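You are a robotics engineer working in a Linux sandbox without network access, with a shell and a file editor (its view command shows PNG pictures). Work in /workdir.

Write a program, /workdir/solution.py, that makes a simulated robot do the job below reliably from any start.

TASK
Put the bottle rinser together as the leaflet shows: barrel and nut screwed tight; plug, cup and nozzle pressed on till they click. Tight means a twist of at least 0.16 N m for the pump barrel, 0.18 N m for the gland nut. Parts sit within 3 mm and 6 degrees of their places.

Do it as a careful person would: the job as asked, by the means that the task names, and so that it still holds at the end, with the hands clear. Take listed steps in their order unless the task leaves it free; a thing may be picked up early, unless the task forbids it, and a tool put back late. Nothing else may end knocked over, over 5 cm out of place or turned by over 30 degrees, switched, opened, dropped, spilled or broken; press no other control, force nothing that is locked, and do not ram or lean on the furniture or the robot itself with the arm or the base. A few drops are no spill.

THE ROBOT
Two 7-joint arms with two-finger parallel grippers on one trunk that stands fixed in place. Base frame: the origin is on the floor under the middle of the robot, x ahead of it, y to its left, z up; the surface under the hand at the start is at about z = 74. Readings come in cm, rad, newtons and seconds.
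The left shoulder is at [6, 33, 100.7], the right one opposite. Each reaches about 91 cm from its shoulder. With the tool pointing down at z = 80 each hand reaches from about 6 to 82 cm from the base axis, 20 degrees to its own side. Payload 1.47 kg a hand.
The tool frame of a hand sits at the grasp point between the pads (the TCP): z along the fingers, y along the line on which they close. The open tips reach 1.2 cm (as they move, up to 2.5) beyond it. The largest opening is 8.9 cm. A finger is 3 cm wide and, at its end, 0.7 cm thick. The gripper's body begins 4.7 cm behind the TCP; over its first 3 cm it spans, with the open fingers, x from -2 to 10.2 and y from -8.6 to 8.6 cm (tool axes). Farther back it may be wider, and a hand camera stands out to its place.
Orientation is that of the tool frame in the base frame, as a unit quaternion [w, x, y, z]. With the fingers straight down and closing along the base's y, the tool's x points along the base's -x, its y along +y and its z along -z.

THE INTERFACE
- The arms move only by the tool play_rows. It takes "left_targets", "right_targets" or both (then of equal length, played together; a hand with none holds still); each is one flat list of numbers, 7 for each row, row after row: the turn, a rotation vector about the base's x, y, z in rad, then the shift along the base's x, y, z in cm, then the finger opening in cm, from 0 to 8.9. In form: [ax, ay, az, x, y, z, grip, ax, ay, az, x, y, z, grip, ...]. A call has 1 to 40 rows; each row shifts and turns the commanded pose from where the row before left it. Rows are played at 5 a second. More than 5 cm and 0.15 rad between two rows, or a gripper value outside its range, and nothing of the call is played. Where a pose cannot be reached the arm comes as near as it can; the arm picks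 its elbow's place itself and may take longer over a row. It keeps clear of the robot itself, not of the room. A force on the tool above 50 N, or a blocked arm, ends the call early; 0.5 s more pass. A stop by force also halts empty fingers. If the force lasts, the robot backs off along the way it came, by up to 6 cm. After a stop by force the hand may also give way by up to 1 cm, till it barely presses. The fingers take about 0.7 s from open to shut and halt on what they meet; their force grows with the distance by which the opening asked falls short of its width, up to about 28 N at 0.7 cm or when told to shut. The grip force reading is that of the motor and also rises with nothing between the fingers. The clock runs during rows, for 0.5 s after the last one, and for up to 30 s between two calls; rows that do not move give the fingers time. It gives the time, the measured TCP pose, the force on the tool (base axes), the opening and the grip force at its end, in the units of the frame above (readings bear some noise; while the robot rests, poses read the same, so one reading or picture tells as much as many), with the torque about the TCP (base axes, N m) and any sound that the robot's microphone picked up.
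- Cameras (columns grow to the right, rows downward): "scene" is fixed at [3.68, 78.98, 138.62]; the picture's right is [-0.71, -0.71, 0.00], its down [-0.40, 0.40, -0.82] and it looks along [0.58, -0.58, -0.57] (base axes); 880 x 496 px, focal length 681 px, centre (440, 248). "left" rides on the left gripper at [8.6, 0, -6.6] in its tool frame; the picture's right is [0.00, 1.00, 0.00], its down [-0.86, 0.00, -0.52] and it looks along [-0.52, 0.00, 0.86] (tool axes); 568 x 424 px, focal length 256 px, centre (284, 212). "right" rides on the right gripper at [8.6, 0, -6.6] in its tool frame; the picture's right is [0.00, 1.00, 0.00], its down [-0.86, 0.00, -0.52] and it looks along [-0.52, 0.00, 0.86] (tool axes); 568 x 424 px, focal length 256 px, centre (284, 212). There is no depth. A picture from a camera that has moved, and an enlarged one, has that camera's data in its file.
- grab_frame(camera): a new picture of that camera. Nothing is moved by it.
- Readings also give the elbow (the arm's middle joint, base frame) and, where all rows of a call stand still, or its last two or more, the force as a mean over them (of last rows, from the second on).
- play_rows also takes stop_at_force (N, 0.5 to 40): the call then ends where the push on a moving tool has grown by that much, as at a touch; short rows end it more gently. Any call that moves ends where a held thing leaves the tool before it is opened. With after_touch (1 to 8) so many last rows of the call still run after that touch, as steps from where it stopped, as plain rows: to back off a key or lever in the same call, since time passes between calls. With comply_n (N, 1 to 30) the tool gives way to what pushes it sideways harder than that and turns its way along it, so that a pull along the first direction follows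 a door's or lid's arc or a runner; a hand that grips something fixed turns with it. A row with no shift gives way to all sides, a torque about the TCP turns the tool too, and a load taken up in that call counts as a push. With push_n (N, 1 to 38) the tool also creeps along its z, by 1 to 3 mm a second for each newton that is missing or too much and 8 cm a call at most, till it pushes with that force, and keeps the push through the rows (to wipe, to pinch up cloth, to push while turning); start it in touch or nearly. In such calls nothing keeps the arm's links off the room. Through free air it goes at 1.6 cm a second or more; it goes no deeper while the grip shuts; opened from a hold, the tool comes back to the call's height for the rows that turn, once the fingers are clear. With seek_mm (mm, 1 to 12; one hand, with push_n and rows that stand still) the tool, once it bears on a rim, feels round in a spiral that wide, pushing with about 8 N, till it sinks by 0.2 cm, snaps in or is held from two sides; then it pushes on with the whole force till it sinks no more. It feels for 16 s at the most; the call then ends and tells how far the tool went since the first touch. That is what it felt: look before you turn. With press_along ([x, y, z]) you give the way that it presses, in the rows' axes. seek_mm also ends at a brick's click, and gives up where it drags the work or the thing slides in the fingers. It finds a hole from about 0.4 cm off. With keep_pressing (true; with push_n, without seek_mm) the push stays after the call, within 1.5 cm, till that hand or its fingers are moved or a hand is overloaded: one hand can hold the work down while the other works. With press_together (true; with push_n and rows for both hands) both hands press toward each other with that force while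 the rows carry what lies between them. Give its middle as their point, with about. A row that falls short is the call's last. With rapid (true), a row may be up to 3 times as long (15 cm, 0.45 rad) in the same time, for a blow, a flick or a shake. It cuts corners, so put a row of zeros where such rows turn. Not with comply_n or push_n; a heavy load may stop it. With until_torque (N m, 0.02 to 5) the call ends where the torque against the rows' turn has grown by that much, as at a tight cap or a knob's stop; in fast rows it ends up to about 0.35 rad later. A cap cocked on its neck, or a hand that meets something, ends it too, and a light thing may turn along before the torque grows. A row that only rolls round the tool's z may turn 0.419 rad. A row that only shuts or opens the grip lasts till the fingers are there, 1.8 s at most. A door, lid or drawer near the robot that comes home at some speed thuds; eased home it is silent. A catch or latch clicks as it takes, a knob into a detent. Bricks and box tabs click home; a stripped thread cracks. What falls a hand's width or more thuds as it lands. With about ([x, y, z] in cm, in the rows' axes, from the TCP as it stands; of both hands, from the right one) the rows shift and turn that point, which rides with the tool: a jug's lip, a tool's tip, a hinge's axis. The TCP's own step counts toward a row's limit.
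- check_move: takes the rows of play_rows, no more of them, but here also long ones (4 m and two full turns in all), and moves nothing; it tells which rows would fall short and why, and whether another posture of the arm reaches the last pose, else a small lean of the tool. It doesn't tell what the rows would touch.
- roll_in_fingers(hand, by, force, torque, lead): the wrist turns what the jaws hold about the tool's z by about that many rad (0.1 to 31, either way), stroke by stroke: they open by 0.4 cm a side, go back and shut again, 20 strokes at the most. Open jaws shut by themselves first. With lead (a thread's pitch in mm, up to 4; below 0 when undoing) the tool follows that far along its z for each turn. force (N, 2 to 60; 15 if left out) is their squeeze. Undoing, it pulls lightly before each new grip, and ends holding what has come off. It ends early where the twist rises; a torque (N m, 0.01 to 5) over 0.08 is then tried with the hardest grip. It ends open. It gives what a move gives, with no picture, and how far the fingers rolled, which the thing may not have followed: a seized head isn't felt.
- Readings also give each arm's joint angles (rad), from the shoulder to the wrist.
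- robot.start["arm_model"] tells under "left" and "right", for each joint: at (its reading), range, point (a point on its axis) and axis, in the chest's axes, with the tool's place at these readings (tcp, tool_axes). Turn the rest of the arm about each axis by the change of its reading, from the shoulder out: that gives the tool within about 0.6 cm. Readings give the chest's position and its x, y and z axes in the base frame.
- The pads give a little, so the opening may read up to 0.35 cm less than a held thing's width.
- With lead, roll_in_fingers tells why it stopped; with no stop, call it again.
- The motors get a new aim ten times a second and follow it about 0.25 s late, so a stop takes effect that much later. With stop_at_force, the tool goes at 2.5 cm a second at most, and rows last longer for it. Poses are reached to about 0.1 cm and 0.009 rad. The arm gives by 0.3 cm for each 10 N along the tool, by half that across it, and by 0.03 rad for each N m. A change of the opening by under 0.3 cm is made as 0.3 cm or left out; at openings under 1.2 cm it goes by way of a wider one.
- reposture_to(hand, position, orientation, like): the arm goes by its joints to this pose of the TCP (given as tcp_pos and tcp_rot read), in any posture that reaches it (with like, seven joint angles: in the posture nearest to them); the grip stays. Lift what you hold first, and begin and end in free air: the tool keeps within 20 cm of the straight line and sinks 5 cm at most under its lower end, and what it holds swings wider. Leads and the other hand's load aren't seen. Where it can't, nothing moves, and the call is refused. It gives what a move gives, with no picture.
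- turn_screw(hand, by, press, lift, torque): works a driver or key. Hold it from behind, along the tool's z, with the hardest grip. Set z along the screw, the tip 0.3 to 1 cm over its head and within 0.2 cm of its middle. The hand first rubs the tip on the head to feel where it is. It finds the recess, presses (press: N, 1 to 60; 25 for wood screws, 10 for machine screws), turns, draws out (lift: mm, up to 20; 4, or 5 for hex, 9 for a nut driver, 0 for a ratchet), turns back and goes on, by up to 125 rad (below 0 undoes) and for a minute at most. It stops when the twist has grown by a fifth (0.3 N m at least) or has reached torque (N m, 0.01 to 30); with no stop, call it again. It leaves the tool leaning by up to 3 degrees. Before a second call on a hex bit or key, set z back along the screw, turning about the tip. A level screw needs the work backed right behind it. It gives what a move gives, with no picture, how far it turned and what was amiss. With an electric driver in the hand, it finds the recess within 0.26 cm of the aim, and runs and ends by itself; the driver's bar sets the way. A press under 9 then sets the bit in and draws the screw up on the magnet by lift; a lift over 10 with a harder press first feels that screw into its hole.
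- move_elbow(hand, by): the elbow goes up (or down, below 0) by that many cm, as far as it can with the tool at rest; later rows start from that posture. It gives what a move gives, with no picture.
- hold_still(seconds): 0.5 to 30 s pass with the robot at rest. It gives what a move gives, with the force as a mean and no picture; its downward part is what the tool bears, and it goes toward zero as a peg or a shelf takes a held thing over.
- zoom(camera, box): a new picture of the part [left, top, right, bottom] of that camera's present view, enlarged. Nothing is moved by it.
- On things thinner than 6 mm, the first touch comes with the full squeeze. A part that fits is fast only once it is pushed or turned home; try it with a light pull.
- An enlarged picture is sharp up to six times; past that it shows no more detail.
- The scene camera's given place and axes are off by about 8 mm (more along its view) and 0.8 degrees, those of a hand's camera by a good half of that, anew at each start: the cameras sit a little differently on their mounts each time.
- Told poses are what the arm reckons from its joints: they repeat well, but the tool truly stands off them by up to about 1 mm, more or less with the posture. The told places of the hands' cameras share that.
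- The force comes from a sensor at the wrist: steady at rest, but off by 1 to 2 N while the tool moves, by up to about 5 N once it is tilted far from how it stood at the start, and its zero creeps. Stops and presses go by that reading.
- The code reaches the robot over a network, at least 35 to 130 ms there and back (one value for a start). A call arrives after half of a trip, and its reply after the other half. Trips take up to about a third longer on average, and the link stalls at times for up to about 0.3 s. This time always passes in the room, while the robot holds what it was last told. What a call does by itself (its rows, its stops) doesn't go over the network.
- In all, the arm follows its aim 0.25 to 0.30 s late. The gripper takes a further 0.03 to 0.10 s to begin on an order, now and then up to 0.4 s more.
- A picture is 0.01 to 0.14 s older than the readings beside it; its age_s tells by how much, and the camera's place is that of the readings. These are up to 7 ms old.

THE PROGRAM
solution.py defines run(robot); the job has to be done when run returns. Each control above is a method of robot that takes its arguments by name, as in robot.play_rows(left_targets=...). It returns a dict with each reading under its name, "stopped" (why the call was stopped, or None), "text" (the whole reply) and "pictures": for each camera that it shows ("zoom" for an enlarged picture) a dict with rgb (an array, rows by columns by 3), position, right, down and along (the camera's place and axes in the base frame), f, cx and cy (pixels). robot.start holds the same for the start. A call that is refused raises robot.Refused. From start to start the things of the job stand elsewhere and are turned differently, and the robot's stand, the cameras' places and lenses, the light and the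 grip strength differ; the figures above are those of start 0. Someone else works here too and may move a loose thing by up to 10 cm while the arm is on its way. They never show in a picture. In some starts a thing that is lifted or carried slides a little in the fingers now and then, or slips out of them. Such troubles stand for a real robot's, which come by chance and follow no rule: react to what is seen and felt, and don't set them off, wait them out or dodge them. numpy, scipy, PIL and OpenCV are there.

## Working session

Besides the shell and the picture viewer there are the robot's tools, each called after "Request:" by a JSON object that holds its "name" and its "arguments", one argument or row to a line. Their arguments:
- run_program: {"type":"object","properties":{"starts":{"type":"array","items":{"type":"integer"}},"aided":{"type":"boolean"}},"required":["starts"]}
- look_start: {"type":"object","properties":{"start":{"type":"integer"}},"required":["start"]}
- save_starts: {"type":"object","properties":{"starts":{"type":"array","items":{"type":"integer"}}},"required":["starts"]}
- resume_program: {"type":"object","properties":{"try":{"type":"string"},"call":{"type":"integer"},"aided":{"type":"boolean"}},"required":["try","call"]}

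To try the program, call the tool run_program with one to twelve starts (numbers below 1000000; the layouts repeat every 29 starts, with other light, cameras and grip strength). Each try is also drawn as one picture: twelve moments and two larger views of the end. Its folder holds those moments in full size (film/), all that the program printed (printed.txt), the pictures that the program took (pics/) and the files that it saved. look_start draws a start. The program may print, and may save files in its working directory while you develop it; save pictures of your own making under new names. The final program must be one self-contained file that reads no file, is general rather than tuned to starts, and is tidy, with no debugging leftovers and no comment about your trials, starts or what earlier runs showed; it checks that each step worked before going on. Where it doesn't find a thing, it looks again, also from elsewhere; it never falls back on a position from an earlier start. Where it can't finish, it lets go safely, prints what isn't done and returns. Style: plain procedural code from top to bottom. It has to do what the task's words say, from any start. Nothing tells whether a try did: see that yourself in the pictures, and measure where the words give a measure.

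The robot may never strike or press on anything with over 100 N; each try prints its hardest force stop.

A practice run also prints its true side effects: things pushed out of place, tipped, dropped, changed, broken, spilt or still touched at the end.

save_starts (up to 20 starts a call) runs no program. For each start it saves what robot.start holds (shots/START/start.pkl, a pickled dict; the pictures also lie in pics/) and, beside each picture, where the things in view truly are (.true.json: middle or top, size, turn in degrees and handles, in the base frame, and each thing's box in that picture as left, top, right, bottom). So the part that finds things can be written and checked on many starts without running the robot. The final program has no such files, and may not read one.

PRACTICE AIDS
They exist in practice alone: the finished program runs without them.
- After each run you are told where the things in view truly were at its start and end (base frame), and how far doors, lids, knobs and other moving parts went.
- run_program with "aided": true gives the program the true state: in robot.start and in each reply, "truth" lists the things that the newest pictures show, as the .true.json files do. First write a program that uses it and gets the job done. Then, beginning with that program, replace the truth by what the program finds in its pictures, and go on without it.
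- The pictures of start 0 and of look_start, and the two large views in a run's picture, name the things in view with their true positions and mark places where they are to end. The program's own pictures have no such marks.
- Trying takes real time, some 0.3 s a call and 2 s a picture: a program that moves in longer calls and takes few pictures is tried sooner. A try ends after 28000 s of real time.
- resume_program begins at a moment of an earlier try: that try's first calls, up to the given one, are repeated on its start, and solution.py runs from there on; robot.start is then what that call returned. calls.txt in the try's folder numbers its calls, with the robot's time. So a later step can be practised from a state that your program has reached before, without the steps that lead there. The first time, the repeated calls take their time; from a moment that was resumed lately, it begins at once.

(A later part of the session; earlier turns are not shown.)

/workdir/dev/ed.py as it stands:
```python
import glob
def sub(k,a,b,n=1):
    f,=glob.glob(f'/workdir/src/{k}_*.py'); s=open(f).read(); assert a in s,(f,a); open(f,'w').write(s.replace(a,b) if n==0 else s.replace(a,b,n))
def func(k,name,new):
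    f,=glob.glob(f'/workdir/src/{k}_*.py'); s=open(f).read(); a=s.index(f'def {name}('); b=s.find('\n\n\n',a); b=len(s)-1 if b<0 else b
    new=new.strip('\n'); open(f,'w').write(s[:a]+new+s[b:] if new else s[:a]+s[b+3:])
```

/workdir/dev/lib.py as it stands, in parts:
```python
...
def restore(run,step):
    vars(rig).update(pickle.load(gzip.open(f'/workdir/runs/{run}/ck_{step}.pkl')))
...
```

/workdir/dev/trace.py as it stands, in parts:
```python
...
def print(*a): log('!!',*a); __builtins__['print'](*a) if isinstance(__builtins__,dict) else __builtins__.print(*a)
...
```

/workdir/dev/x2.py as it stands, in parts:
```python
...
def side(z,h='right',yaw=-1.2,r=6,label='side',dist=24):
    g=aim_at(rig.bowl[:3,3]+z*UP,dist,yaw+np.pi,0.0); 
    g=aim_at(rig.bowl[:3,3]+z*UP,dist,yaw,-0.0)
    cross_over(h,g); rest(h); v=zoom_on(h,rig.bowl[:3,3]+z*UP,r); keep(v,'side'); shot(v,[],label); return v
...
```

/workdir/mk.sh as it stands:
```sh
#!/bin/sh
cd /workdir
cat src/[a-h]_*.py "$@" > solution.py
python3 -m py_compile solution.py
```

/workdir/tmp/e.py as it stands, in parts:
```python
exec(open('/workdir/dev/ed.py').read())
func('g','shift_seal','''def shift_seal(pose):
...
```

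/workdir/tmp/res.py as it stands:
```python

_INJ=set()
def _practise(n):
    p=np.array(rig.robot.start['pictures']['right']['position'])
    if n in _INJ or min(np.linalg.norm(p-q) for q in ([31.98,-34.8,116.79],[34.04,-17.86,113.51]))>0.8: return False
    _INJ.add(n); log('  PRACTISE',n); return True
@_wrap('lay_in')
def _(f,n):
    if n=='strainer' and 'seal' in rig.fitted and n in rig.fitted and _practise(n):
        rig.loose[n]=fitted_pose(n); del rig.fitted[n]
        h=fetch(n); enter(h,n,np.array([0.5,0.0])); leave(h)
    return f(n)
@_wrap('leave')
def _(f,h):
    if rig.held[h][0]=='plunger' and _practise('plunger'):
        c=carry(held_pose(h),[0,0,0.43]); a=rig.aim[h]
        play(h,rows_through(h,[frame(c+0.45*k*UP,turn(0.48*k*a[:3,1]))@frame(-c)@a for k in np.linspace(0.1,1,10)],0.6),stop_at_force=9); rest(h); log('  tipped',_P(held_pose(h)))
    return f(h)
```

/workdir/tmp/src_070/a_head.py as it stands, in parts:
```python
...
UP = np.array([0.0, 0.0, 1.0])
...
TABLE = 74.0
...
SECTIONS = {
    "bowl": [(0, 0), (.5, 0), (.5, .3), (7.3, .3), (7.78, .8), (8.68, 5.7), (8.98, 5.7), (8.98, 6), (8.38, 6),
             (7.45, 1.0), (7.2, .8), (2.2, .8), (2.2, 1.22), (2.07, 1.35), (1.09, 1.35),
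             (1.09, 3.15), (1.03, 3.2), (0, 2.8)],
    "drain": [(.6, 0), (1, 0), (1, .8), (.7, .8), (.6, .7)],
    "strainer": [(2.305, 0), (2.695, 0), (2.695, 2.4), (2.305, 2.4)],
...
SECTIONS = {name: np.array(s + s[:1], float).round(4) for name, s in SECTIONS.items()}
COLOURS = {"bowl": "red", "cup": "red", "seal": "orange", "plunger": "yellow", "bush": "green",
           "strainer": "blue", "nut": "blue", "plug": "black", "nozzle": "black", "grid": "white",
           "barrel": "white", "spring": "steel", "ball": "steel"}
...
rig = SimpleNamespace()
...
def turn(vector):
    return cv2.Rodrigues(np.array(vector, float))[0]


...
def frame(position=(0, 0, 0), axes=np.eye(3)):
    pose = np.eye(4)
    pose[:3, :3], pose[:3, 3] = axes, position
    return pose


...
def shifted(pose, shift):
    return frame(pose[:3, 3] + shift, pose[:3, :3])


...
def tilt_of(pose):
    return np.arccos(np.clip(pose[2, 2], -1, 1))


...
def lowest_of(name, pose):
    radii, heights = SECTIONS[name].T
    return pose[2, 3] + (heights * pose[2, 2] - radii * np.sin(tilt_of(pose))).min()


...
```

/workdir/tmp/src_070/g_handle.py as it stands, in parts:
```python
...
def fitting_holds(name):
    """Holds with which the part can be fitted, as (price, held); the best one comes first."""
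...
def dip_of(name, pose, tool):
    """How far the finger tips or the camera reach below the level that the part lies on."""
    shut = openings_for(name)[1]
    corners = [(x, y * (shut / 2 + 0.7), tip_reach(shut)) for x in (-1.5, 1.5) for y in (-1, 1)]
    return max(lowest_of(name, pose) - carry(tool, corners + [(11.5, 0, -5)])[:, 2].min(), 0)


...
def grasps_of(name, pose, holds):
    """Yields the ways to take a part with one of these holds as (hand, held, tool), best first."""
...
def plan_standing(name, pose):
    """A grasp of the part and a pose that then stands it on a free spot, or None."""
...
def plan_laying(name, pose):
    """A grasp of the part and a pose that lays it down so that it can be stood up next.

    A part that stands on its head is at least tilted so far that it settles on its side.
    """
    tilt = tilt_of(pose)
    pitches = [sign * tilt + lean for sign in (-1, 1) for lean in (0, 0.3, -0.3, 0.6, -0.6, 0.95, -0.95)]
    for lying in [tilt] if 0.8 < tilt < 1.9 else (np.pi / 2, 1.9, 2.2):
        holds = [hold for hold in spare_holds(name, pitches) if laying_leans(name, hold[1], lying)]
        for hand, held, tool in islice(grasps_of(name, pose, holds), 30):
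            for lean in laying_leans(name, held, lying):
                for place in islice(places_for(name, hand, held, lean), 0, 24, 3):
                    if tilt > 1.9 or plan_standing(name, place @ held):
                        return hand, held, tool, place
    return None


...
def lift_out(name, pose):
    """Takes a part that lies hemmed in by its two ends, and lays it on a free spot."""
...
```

View /workdir/tmp/a142.png

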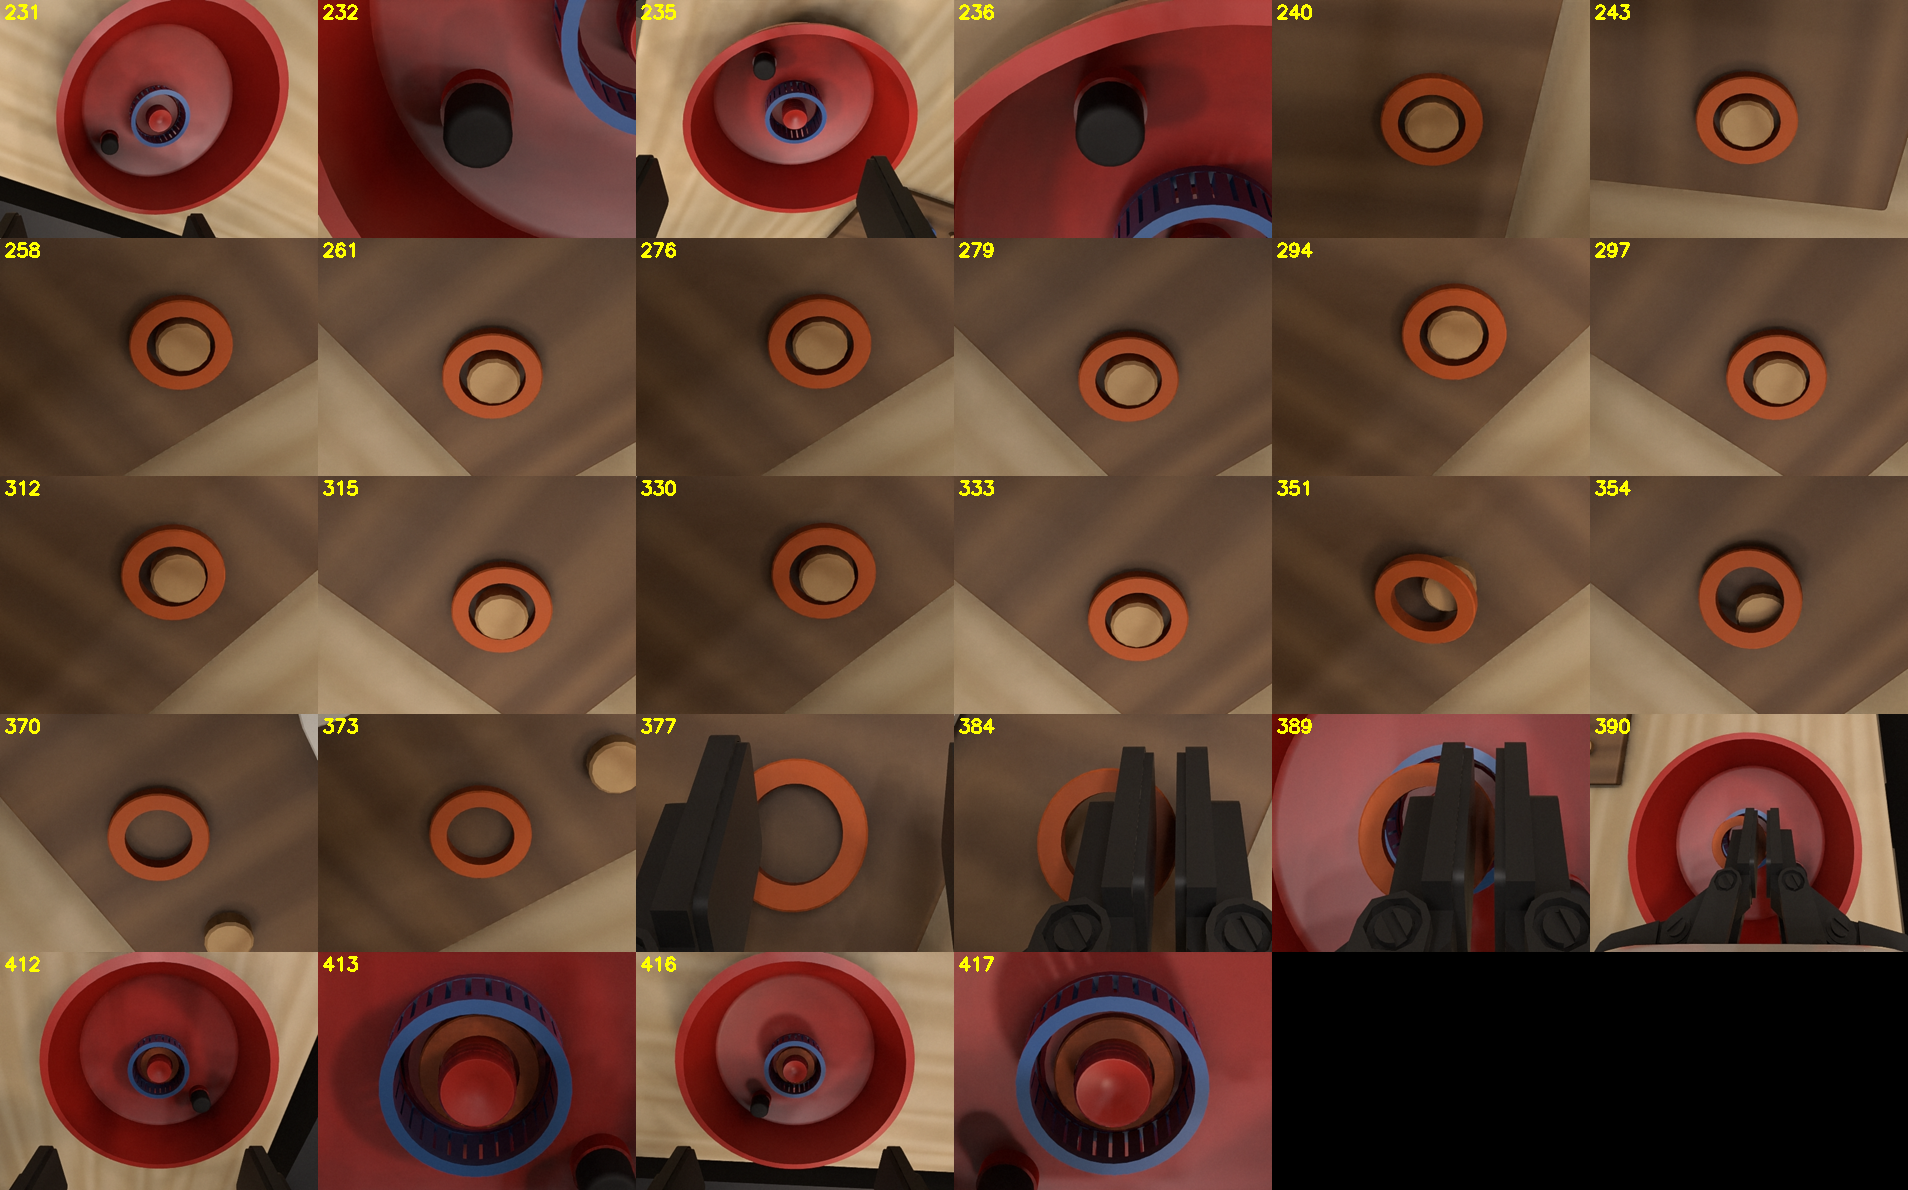

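View /workdir/tmp/a.png

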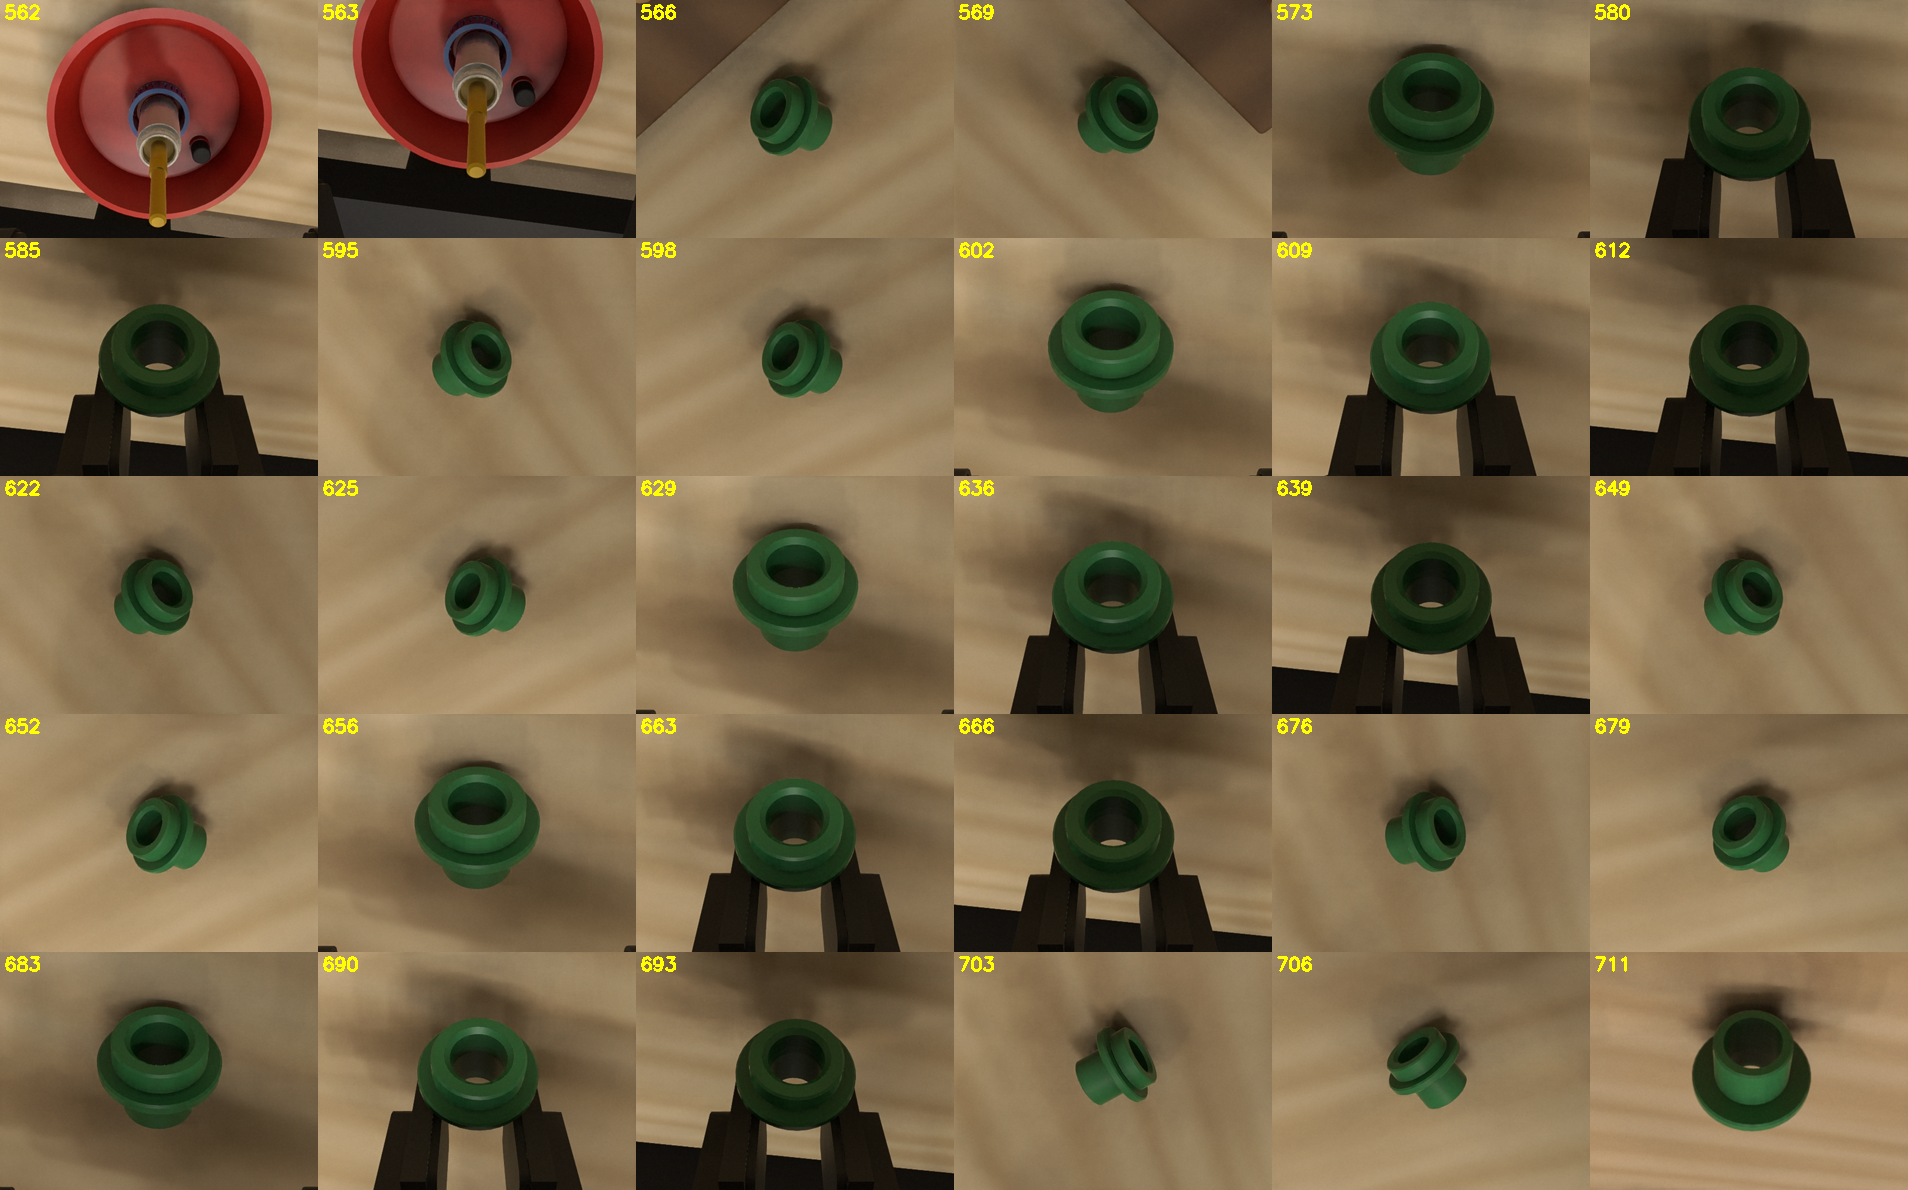

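```bash
cd /workdir && python3 - <<'E'
exec(open('dev/ed.py').read())
sub('g','''    A part that stands on its head is at least tilted so far that it settles on its side.
''','''    A part that stands on its head is at least tilted so far that it settles on its side. The
    bush rocks on its flange, so it is tilted farther if that can be done.
''')
sub('g','''    for lying in [tilt] if 0.8 < tilt < 1.9 else (np.pi / 2, 1.9, 2.2):''','''    for lying in [tilt] if 0.8 < tilt < 1.9 else (1.2, np.pi / 2, 1.9, 2.2)[name != "bush":]:''')
E
cat > tmp/m6.py <<'E'
exec(open('/workdir/dev/lib.py').read())
restore('068_start117','bush'); rig.leeway=1.2
for tilt in (1.97,np.pi):
  for xy in ((42,-20),(45,25),(40,18)):
    for az in (0,2,4):
        pose=frame([*xy,0],turn(UP*az)@turn([0,tilt,0])); pose=shifted(pose,UP*(TABLE-lowest_of('bush',pose))); rig.loose['bush']=pose
        t=_tm.process_time(); s=plan_standing('bush',pose); p=s or plan_laying('bush',pose)
        print(round(tilt,2),xy,az,'stand' if s else '',p and (p[0],round(tilt_of(p[3]@p[1]),2),round(np.arccos(-p[2][2,2]),2),round(np.arccos(-p[3][2,2]),2),round(dip_of('bush',p[3]@p[1],p[3]),2)),f'{_tm.process_time()-t:.1f}s')
E
python3 tmp/m6.py
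```

```text
1.97 (42, -20) 0  ('right', np.float64(1.2), np.float64(0.0), np.float64(0.77), 0) 0.2s
1.97 (42, -20) 2  ('right', np.float64(1.2), np.float64(0.0), np.float64(0.77), 0) 0.3s
1.97 (42, -20) 4  ('right', np.float64(1.2), np.float64(0.24), np.float64(0.77), 0) 0.4s
1.97 (45, 25) 0  ('left', np.float64(1.2), np.float64(0.0), np.float64(0.77), 0) 0.2s
1.97 (45, 25) 2  ('left', np.float64(1.2), np.float64(0.0), np.float64(0.77), 0) 0.3s
1.97 (45, 25) 4  ('left', np.float64(1.2), np.float64(0.0), np.float64(0.77), 0) 0.3s
1.97 (40, 18) 0  ('left', np.float64(1.2), np.float64(0.24), np.float64(0.77), 0) 0.5s
1.97 (40, 18) 2  ('left', np.float64(1.2), np.float64(0.0), np.float64(0.77), 0) 0.5s
1.97 (40, 18) 4  None 6.3s
3.14 (42, -20) 0  None 1.1s
3.14 (42, -20) 2  None 1.1s
3.14 (42, -20) 4  None 1.2s
3.14 (45, 25) 0  None 1.2s
3.14 (45, 25) 2  None 1.2s
3.14 (45, 25) 4  None 1.2s
3.14 (40, 18) 0  None 2.4s
3.14 (40, 18) 2  None 2.5s
3.14 (40, 18) 4  None 2.4s
```

```bash
cd /workdir && cat > tmp/m7.py <<'E'
exec(open('/workdir/dev/lib.py').read())
from scipy.spatial import ConvexHull
from multiprocessing import Pool
def rests(name):
    S=SECTIONS[name][:-1]
    if name=='grid': S=np.r_[S,SECTIONS['hub'][:-1]]
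    P2=np.r_[S,S*[-1,1]]; H=ConvexHull(P2)
    s=SECTIONS[name]; r0,z0,r1,z1=s[:-1,0],s[:-1,1],s[1:,0],s[1:,1]
    t=np.linspace(0,1,50)[:,None]; r=r0+(r1-r0)*t; z=z0+(z1-z0)*t; w=r**2*(z1-z0); com=np.array([0,(w*z).sum()/w.sum()]); out=[]
    for (a,b),e in zip(H.simplices,H.equations):
        d=P2[b]-P2[a]; u=(com-P2[a])@d/(d@d)
        if e[0]>-1e-6 and 0<u<1 and np.linalg.norm(d)>0.3: out.append(round(float(np.arccos(np.clip(-e[1],-1,1))),2))
    return sorted(set(out))
class Stop(Exception): pass
def job(a):
    global travel
    name,tilt=a; tilt=np.pi if tilt>3.13 else tilt; res=[]
    def travel(*a): raise Stop
    for xy,az in (((42,-20),0),((42,-20),2),((38,28),4)):
        restore('068_start117','bush'); rig.leeway=1.2; rig.loose={}; rig.fitted={'bowl':0*UP}
        pose=frame([*xy,0],turn(UP*az)@turn([0,tilt,0])); pose=shifted(pose,UP*(TABLE-lowest_of(name,pose))); rig.loose[name]=pose
        if next(grasps_of(name,pose,fitting_holds(name)),None): res.append('fit'); continue
        if name=='seal': res.append('shift'); continue
        if plan_standing(name,pose): res.append('stand'); continue
        if p:=plan_laying(name,pose): res.append(f'lay{tilt_of(p[3]@p[1]):.1f}'); continue
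        try: res.append(str(lift_out(name,pose)))
        except Stop: res.append('lift')
    return name,round(tilt,2),res
if __name__=='__main__':
    names=sys.argv[1:] or [n for n in COLOURS if n not in('ball','bowl')]
    with Pool(4) as p:
        for r in p.imap(job,[(n,t) for n in names for t in rests(n)]): print(*r,flush=True)
E
nproc; time python3 tmp/m7.py; sed -n 150,347p src/d_find.py
```

```text
2
cup 0.0 ['fit', 'fit', 'fit']
cup 0.94 ['fit', 'fit', 'stand']
cup 3.14 ['lay1.6', 'lay1.6', 'lay1.6']
seal 0.0 ['fit', 'fit', 'fit']
seal 1.57 ['shift', 'shift', 'shift']
seal 3.14 ['shift', 'shift', 'shift']
plunger 0.0 ['fit', 'fit', 'fit']
plunger 1.65 ['lay1.7', 'stand', 'lay1.6']
plunger 3.14 ['False', 'False', 'False']
bush 0.0 ['fit', 'fit', 'fit']
bush 1.05 ['stand', 'stand', 'stand']
bush 1.97 ['lay1.2', 'lay1.2', 'lay1.2']
bush 3.14 ['False', 'False', 'False']
strainer 0.0 ['fit', 'fit', 'fit']
strainer 1.57 ['stand', 'stand', 'stand']
strainer 3.14 ['lay1.6', 'lay1.6', 'lay1.6']
nut 0.0 ['fit', 'fit', 'fit']
nut 1.54 ['stand', 'stand', 'stand']
nut 3.14 ['lay1.6', 'lay1.6', 'lay1.6']
plug 0.0 ['fit', 'fit', 'fit']
plug 1.57 ['lay1.6', 'stand', 'lay1.6']
plug 3.14 ['lay1.9', 'lay1.9', 'lay1.9']
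nozzle 0.0 ['fit', 'fit', 'fit']
nozzle 1.57 ['lay1.6', 'stand', 'lay1.6']
nozzle 3.14 ['lay1.6', 'lay1.6', 'lay1.6']
grid 0.0 ['fit', 'fit', 'fit']
grid 3.14 ['False', 'False', 'False']
barrel 0.0 ['fit', 'fit', 'fit']
barrel 1.57 ['stand', 'stand', 'stand']
barrel 3.14 ['lay1.6', 'lay1.6', 'lay1.6']
spring 0.0 ['fit', 'fit', 'fit']
spring 1.57 ['stand', 'stand', 'stand']
spring 3.14 ['lay1.6', 'lay1.6', 'lay1.6']
def disc(radius):
    return cv2.getStructuringElement(cv2.MORPH_ELLIPSE, (2 * int(radius) + 3,) * 2)


def speckle_in(view, kind=cv2.MORPH_TOPHAT):
    """How much the picture glitters round each pixel, as bright steel does."""
    scale = scale_of(view)
    grey = log_colours(view, scale / 45, 10)[..., 1]
    glints = cv2.morphologyEx(grey, kind, disc(0.12 * scale))
    return cv2.morphologyEx(glints, cv2.MORPH_CLOSE, disc(0.2 * scale))


def outlines_in(view, colour, covered):
    """Each patch of the colour as the planes through the eye that touch it from all sides.

    A plane is (normal, offset, weight); it weighs little where something cuts the patch off.
    """
    cut = cv2.dilate(np.pad(covered[1:-1, 1:-1], 1, constant_values=1), np.ones((7, 7)))
    sides = np.array([heading(a)[:2] for a in np.arange(24) * np.pi / 12])
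    speck = disc((0.1 if colour == "steel" else 0.04) * scale_of(view))
    outlines = []
    for mask in colour_masks(view, colour):
        mask = cv2.morphologyEx((mask & (covered == 0)).astype(np.uint8), cv2.MORPH_OPEN, speck)
        for contour in cv2.findContours(mask, cv2.RETR_LIST, cv2.CHAIN_APPROX_SIMPLE)[0]:
            if cv2.contourArea(contour, True) < -(0.4 * scale_of(view)) ** 2:
                touch = contour[(contour[:, 0] @ sides.T).argmax(axis=0), 0]
                offsets = ((touch - view.centre) * sides).sum(axis=1) + 0.5
                normals = unit(np.c_[sides, -offsets / view.f]) @ view.camera[:3, :3].T
                weights = np.where(cut[touch[:, 1], touch[:, 0]], 1e-3, 1.0)
                outlines.append(np.c_[normals, normals @ view.camera[:3, 3], weights])
    return outlines


def extent_of(name, axes, normals):
    """How far a part with each of these axes reaches from its middle along each normal."""
    section = SECTIONS[name] if name != "grid" else np.r_[SECTIONS[name], SECTIONS["hub"]]
    radii, heights = cv2.convexHull(section.astype(np.float32))[:, 0].T
    cosines = (axes @ normals.T)[..., None]
    return (cosines * (heights - height_of(name) / 2)
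            + np.sqrt(np.maximum(1 - cosines ** 2, 0)) * radii).max(axis=2)


def axes_to_try(name, count):
    """Axes spread evenly over all the ways that the part may lie; the first is upright."""
    lowest = {"bowl": 1, "grid": 0.9, "seal": 0, "strainer": 0, "spring": 0}.get(name, -1)
    rises = np.linspace(1, lowest, int(count * (1 - lowest) / 2) + 1)
    angles, flat = 2.39996 * np.arange(len(rises)), np.sqrt(1 - rises ** 2)
    return np.c_[flat * np.cos(angles), flat * np.sin(angles), rises]


def fit_outline(name, planes, axes, floor=TABLE + 0.6, firmness=0.02):
    """For each axis, where the part's middle lies within the planes, and how well it fits."""
    planes = np.r_[planes, [[0, 0, -1, -floor, firmness]]]
    normals, weights = planes[:, :3], planes[:, 4]
    wanted = planes[:, 3] - extent_of(name, axes, normals)
    tolerance = 0.07 + 0.025 * size_of(name)
    trust = np.ones_like(wanted)
    for width in (8, 4, 2, 1.5):
        weighted = (trust * weights)[:, None] * normals.T
        middles = np.linalg.solve(weighted @ normals, weighted @ wanted[..., None])[..., 0]
        misses = (middles @ normals.T - wanted) / tolerance
        trust = 1 / (1 + (misses / width) ** 2) ** 2
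        trust[:, -1] = 1
    quality = (1 / (1 + misses[:, :-1] ** 2)) @ weights[:-1] / (0.3 + 0.7 * weights[:-1]).sum()
    return middles, quality / (1 + (misses[:, -1] * tolerance / 2.5) ** 4)


def fit_anywhere(name, planes, axes):
    """As fit_outline, for a part that lies on the table or on what is in the bowl."""
    fits = [fit_outline(name, planes, axes)]
    if "bowl" in rig.fitted:
        middles, quality = fit_outline(name, planes, axes, max(floor_under(rig.bowl[:3, 3]), TABLE + 2.2))
        fits.append((middles, quality * (np.linalg.norm(middles[:, :2] - rig.bowl[:2, 3], axis=1) < 8)))
    return max(fits, key=lambda found: found[1].max())


def pose_from(name, middle, axis):
    return frame(middle - axis * height_of(name) / 2, tipped(axis))


def covered_in(view, name):
    """Where the fingers, or things that could be taken for the part, are in the picture."""
    clouds = [carry(rig.leaflet, LEAFLET)] if COLOURS[name] in ("white", "steel") else []
    if name == "ball":
        clouds += [(carry(pose, surface_of(other, 0.5)) + 0.25 * CIRCLE[::8, None]).reshape(-1, 3)
                   for other, pose in things("ball")
                   if other != "bowl" and unit(pose[:3, 3] - view.camera[:3, 3]) @ view.camera[:3, 2] > 0.4]
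    return finger_mask(view) | polygons_of(view, clouds)


def on_table(point):
    """Whether a part could be there; the leaflet shows pictures of all of them."""
    ahead, aside, _ = carry(inverse(rig.leaflet), point)
    return 20 < point[0] < 95 and abs(point[1]) < 75 and (ahead < -0.6 or abs(aside) > 24)


def sightings_of(name, views):
    """Patches in the shape of the part as (quality, middle, view's index, planes), best first."""
    found, axes = [], axes_to_try(name, 150)
    for index, view in enumerate(views):
        for planes in outlines_in(view, COLOURS[name], covered_in(view, name)):
            if fit_anywhere(name, planes, axes[::12])[1].max() > 0.1:
                middles, quality = fit_anywhere(name, planes, axes)
                found.append((quality.max(), middles[quality.argmax()], index, planes))
    found = [s for s in found if s[0] > 0.25 and on_table(s[1])]
    return sorted(found, key=lambda s: -s[0])


def in_sight(view, point, share=0.48):
    pixel = project(view, point) / view.rgb.shape[1::-1]
    return (abs(pixel - 0.5) < share).all() and not behind_fingers(view, point[None], 0.2)[0]


def ball_places(views):
    """Small pale and glittering spots as (score, pose), best first."""
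    points = np.stack(np.meshgrid(np.arange(24, 88, 0.15), np.arange(-55, 65, 0.15), [0],
                                  indexing="ij"), axis=-1)[:, :, 0]
    floor = cv2.morphologyEx(floor_under(points), cv2.MORPH_OPEN, disc(8))
    points[..., 2] = floor + 0.95
    total, count = np.zeros((2,) + floor.shape)
    for view in views:
        picture = log_colours(view, 1)
        free = np.pad(1 - covered_in(view, "ball")[1:-1, 1:-1], 1).astype(np.float32)
        pale = np.clip(picture[..., 2] - picture[..., 0], -0.8, 0)
        pale, glitter, free = np.moveaxis(sample(np.dstack([pale, speckle_in(view), free]),
                                                 project(view, points)), 2, 0)
        paler = cv2.GaussianBlur((pale - np.median(pale[free > 0])) * free, (0, 0), 10)
        on_cloth = cv2.dilate(paler, np.ones((41, 41))) > 0.15
        pale, glitter = (cv2.morphologyEx(cv2.GaussianBlur(layer, (0, 0), 1.6), cv2.MORPH_TOPHAT, disc(6))
                         for layer in (pale, glitter))
        free = cv2.erode(free, disc(1))
        total += np.tanh(3.2 * np.sqrt(pale * glitter)) * free * np.where(on_cloth, 0.5, 1)
        count += free
    score, found = total / np.maximum(count, 1.5), []
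    for _ in range(5):
        best = np.unravel_index(score.argmax(), score.shape)
        found.append((score[best], frame([*points[best][:2], floor[best]])))
        cv2.circle(score, (int(best[1]), int(best[0])), 12, 0, -1)
    return found


def best_pose(name, planes, views, presence):
    """The pose that best explains the planes and the views' edges, as (score, pose)."""
    axes, options = axes_to_try(name, 3000), []
    middles, quality = fit_anywhere(name, planes, axes)
    left = quality * (quality > 0.6 * quality.max())
    while left.max() > 0 and len(options) < 4:
        best = left.argmax()
        left *= axes @ axes[best] < 0.9
        options.append((quality[best], pose_from(name, middles[best], axes[best]), FREE))
    for floor in np.unique(floor_under(middles[quality.argmax()] + CIRCLE))[:3]:
        for chosen in (axes[:1], -axes[:1], np.r_[CIRCLE, CIRCLE @ turn(UP * np.pi / 32)]):
            middles, quality = fit_outline(name, planes, chosen, floor, 1e4)
            best = quality.argmax()
            if quality[best] > 0.4 * options[0][0] and chosen[best, 2] > axes[-1, 2] - 0.01:
                options.append((quality[best], pose_from(name, middles[best], chosen[best]), SETTLED))
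    if name == "barrel":
        # Its wall takes on the colour of the table, so that only its top may be in the outline.
        quality, pose, _ = options[0]
        top = max(pose[:3, 3], carry(pose, UP * height_of(name)), key=lambda end: end[2])
        for foot in top + np.r_[[0 * UP], 0.8 * CIRCLE[::6]]:
            pose = frame([*foot[:2], np.median(floor_under(foot + 2.6 * CIRCLE))])
            options.append((quality, fit(name, pose, views, (0.6,), ON_TABLE), SETTLED))
    results = []
    for quality, pose, slack in options:
        score = quality * presence
        if name != "spring":
            pose = fit(name, pose, views, (0.25, 0.12, 0.06), slack)
            score = 0.3 * score + 0.7 * np.mean([agreement(name, pose, view) for view in views])
        score *= 0.3 + 0.7 * np.mean([in_sight(view, middle_of(name, pose), 0.5) for view in views])
        score *= 1 - 0.4 * min(rest_error(name, pose), 0.7) - 0.08 * (pose[2, 2] < -0.7)
        score *= 1.05 if slack == SETTLED else 0.8 if name == "spring" and tilt_of(pose) < 0.2 else 1
        results.append((score, pose))
    return max(results, key=lambda result: result[0])


def locate(name, views):
    """The part's most likely poses in these views as (score, pose), best first."""
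    if name == "ball":
        return ball_places(views)
    sightings, used, results = sightings_of(name, views), set(), []

    def showing(seed):
        """The sightings whose patches cover the middle of this one, which comes first."""
        return [seed] + [k for k, (*_, planes) in enumerate(sightings)
                         if (planes[:, :3] @ sightings[seed][1] - planes[:, 3]).max() < 0.4]

    for seed in range(len(sightings)):
        if seed in used or len(results) == 4:
            continue
        alike = [k for k in showing(seed) if sightings[k][2] == sightings[seed][2]]
        near = max(map(showing, alike[:6]), key=lambda some: len({sightings[k][2] for k in some}))
        used.update(alike + near)
        spot, group = sightings[near[0]][1], dict(sightings[k][2:] for k in reversed(near))
        seeing = [view for index, view in enumerate(views) if index in group or in_sight(view, spot)]
        presence = len(group) / max(len(seeing), 2)
        results.append(best_pose(name, np.concatenate(list(group.values())), seeing, presence))
    return sorted(results, key=lambda result: -result[0])
real	0m40.660s
user	0m51.656s
sys	0m0.473s
```

```bash
cd /workdir && ./mk.sh && awk 'length>110' solution.py; cp solution.py tmp/cand_070.py; rm -rf tmp/src_070; cp -r src tmp/src_070; ./mk.sh dev/tools.py dev/trace.py tmp/res.py; tail -3 solution.py
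```

```text
        c=carry(held_pose(h),[0,0,0.43]); a=rig.aim[h]
        play(h,rows_through(h,[frame(c+0.45*k*UP,turn(0.48*k*a[:3,1]))@frame(-c)@a for k in np.linspace(0.1,1,10)],0.6),stop_at_force=9); rest(h); log('  tipped',_P(held_pose(h)))
    return f(h)
```

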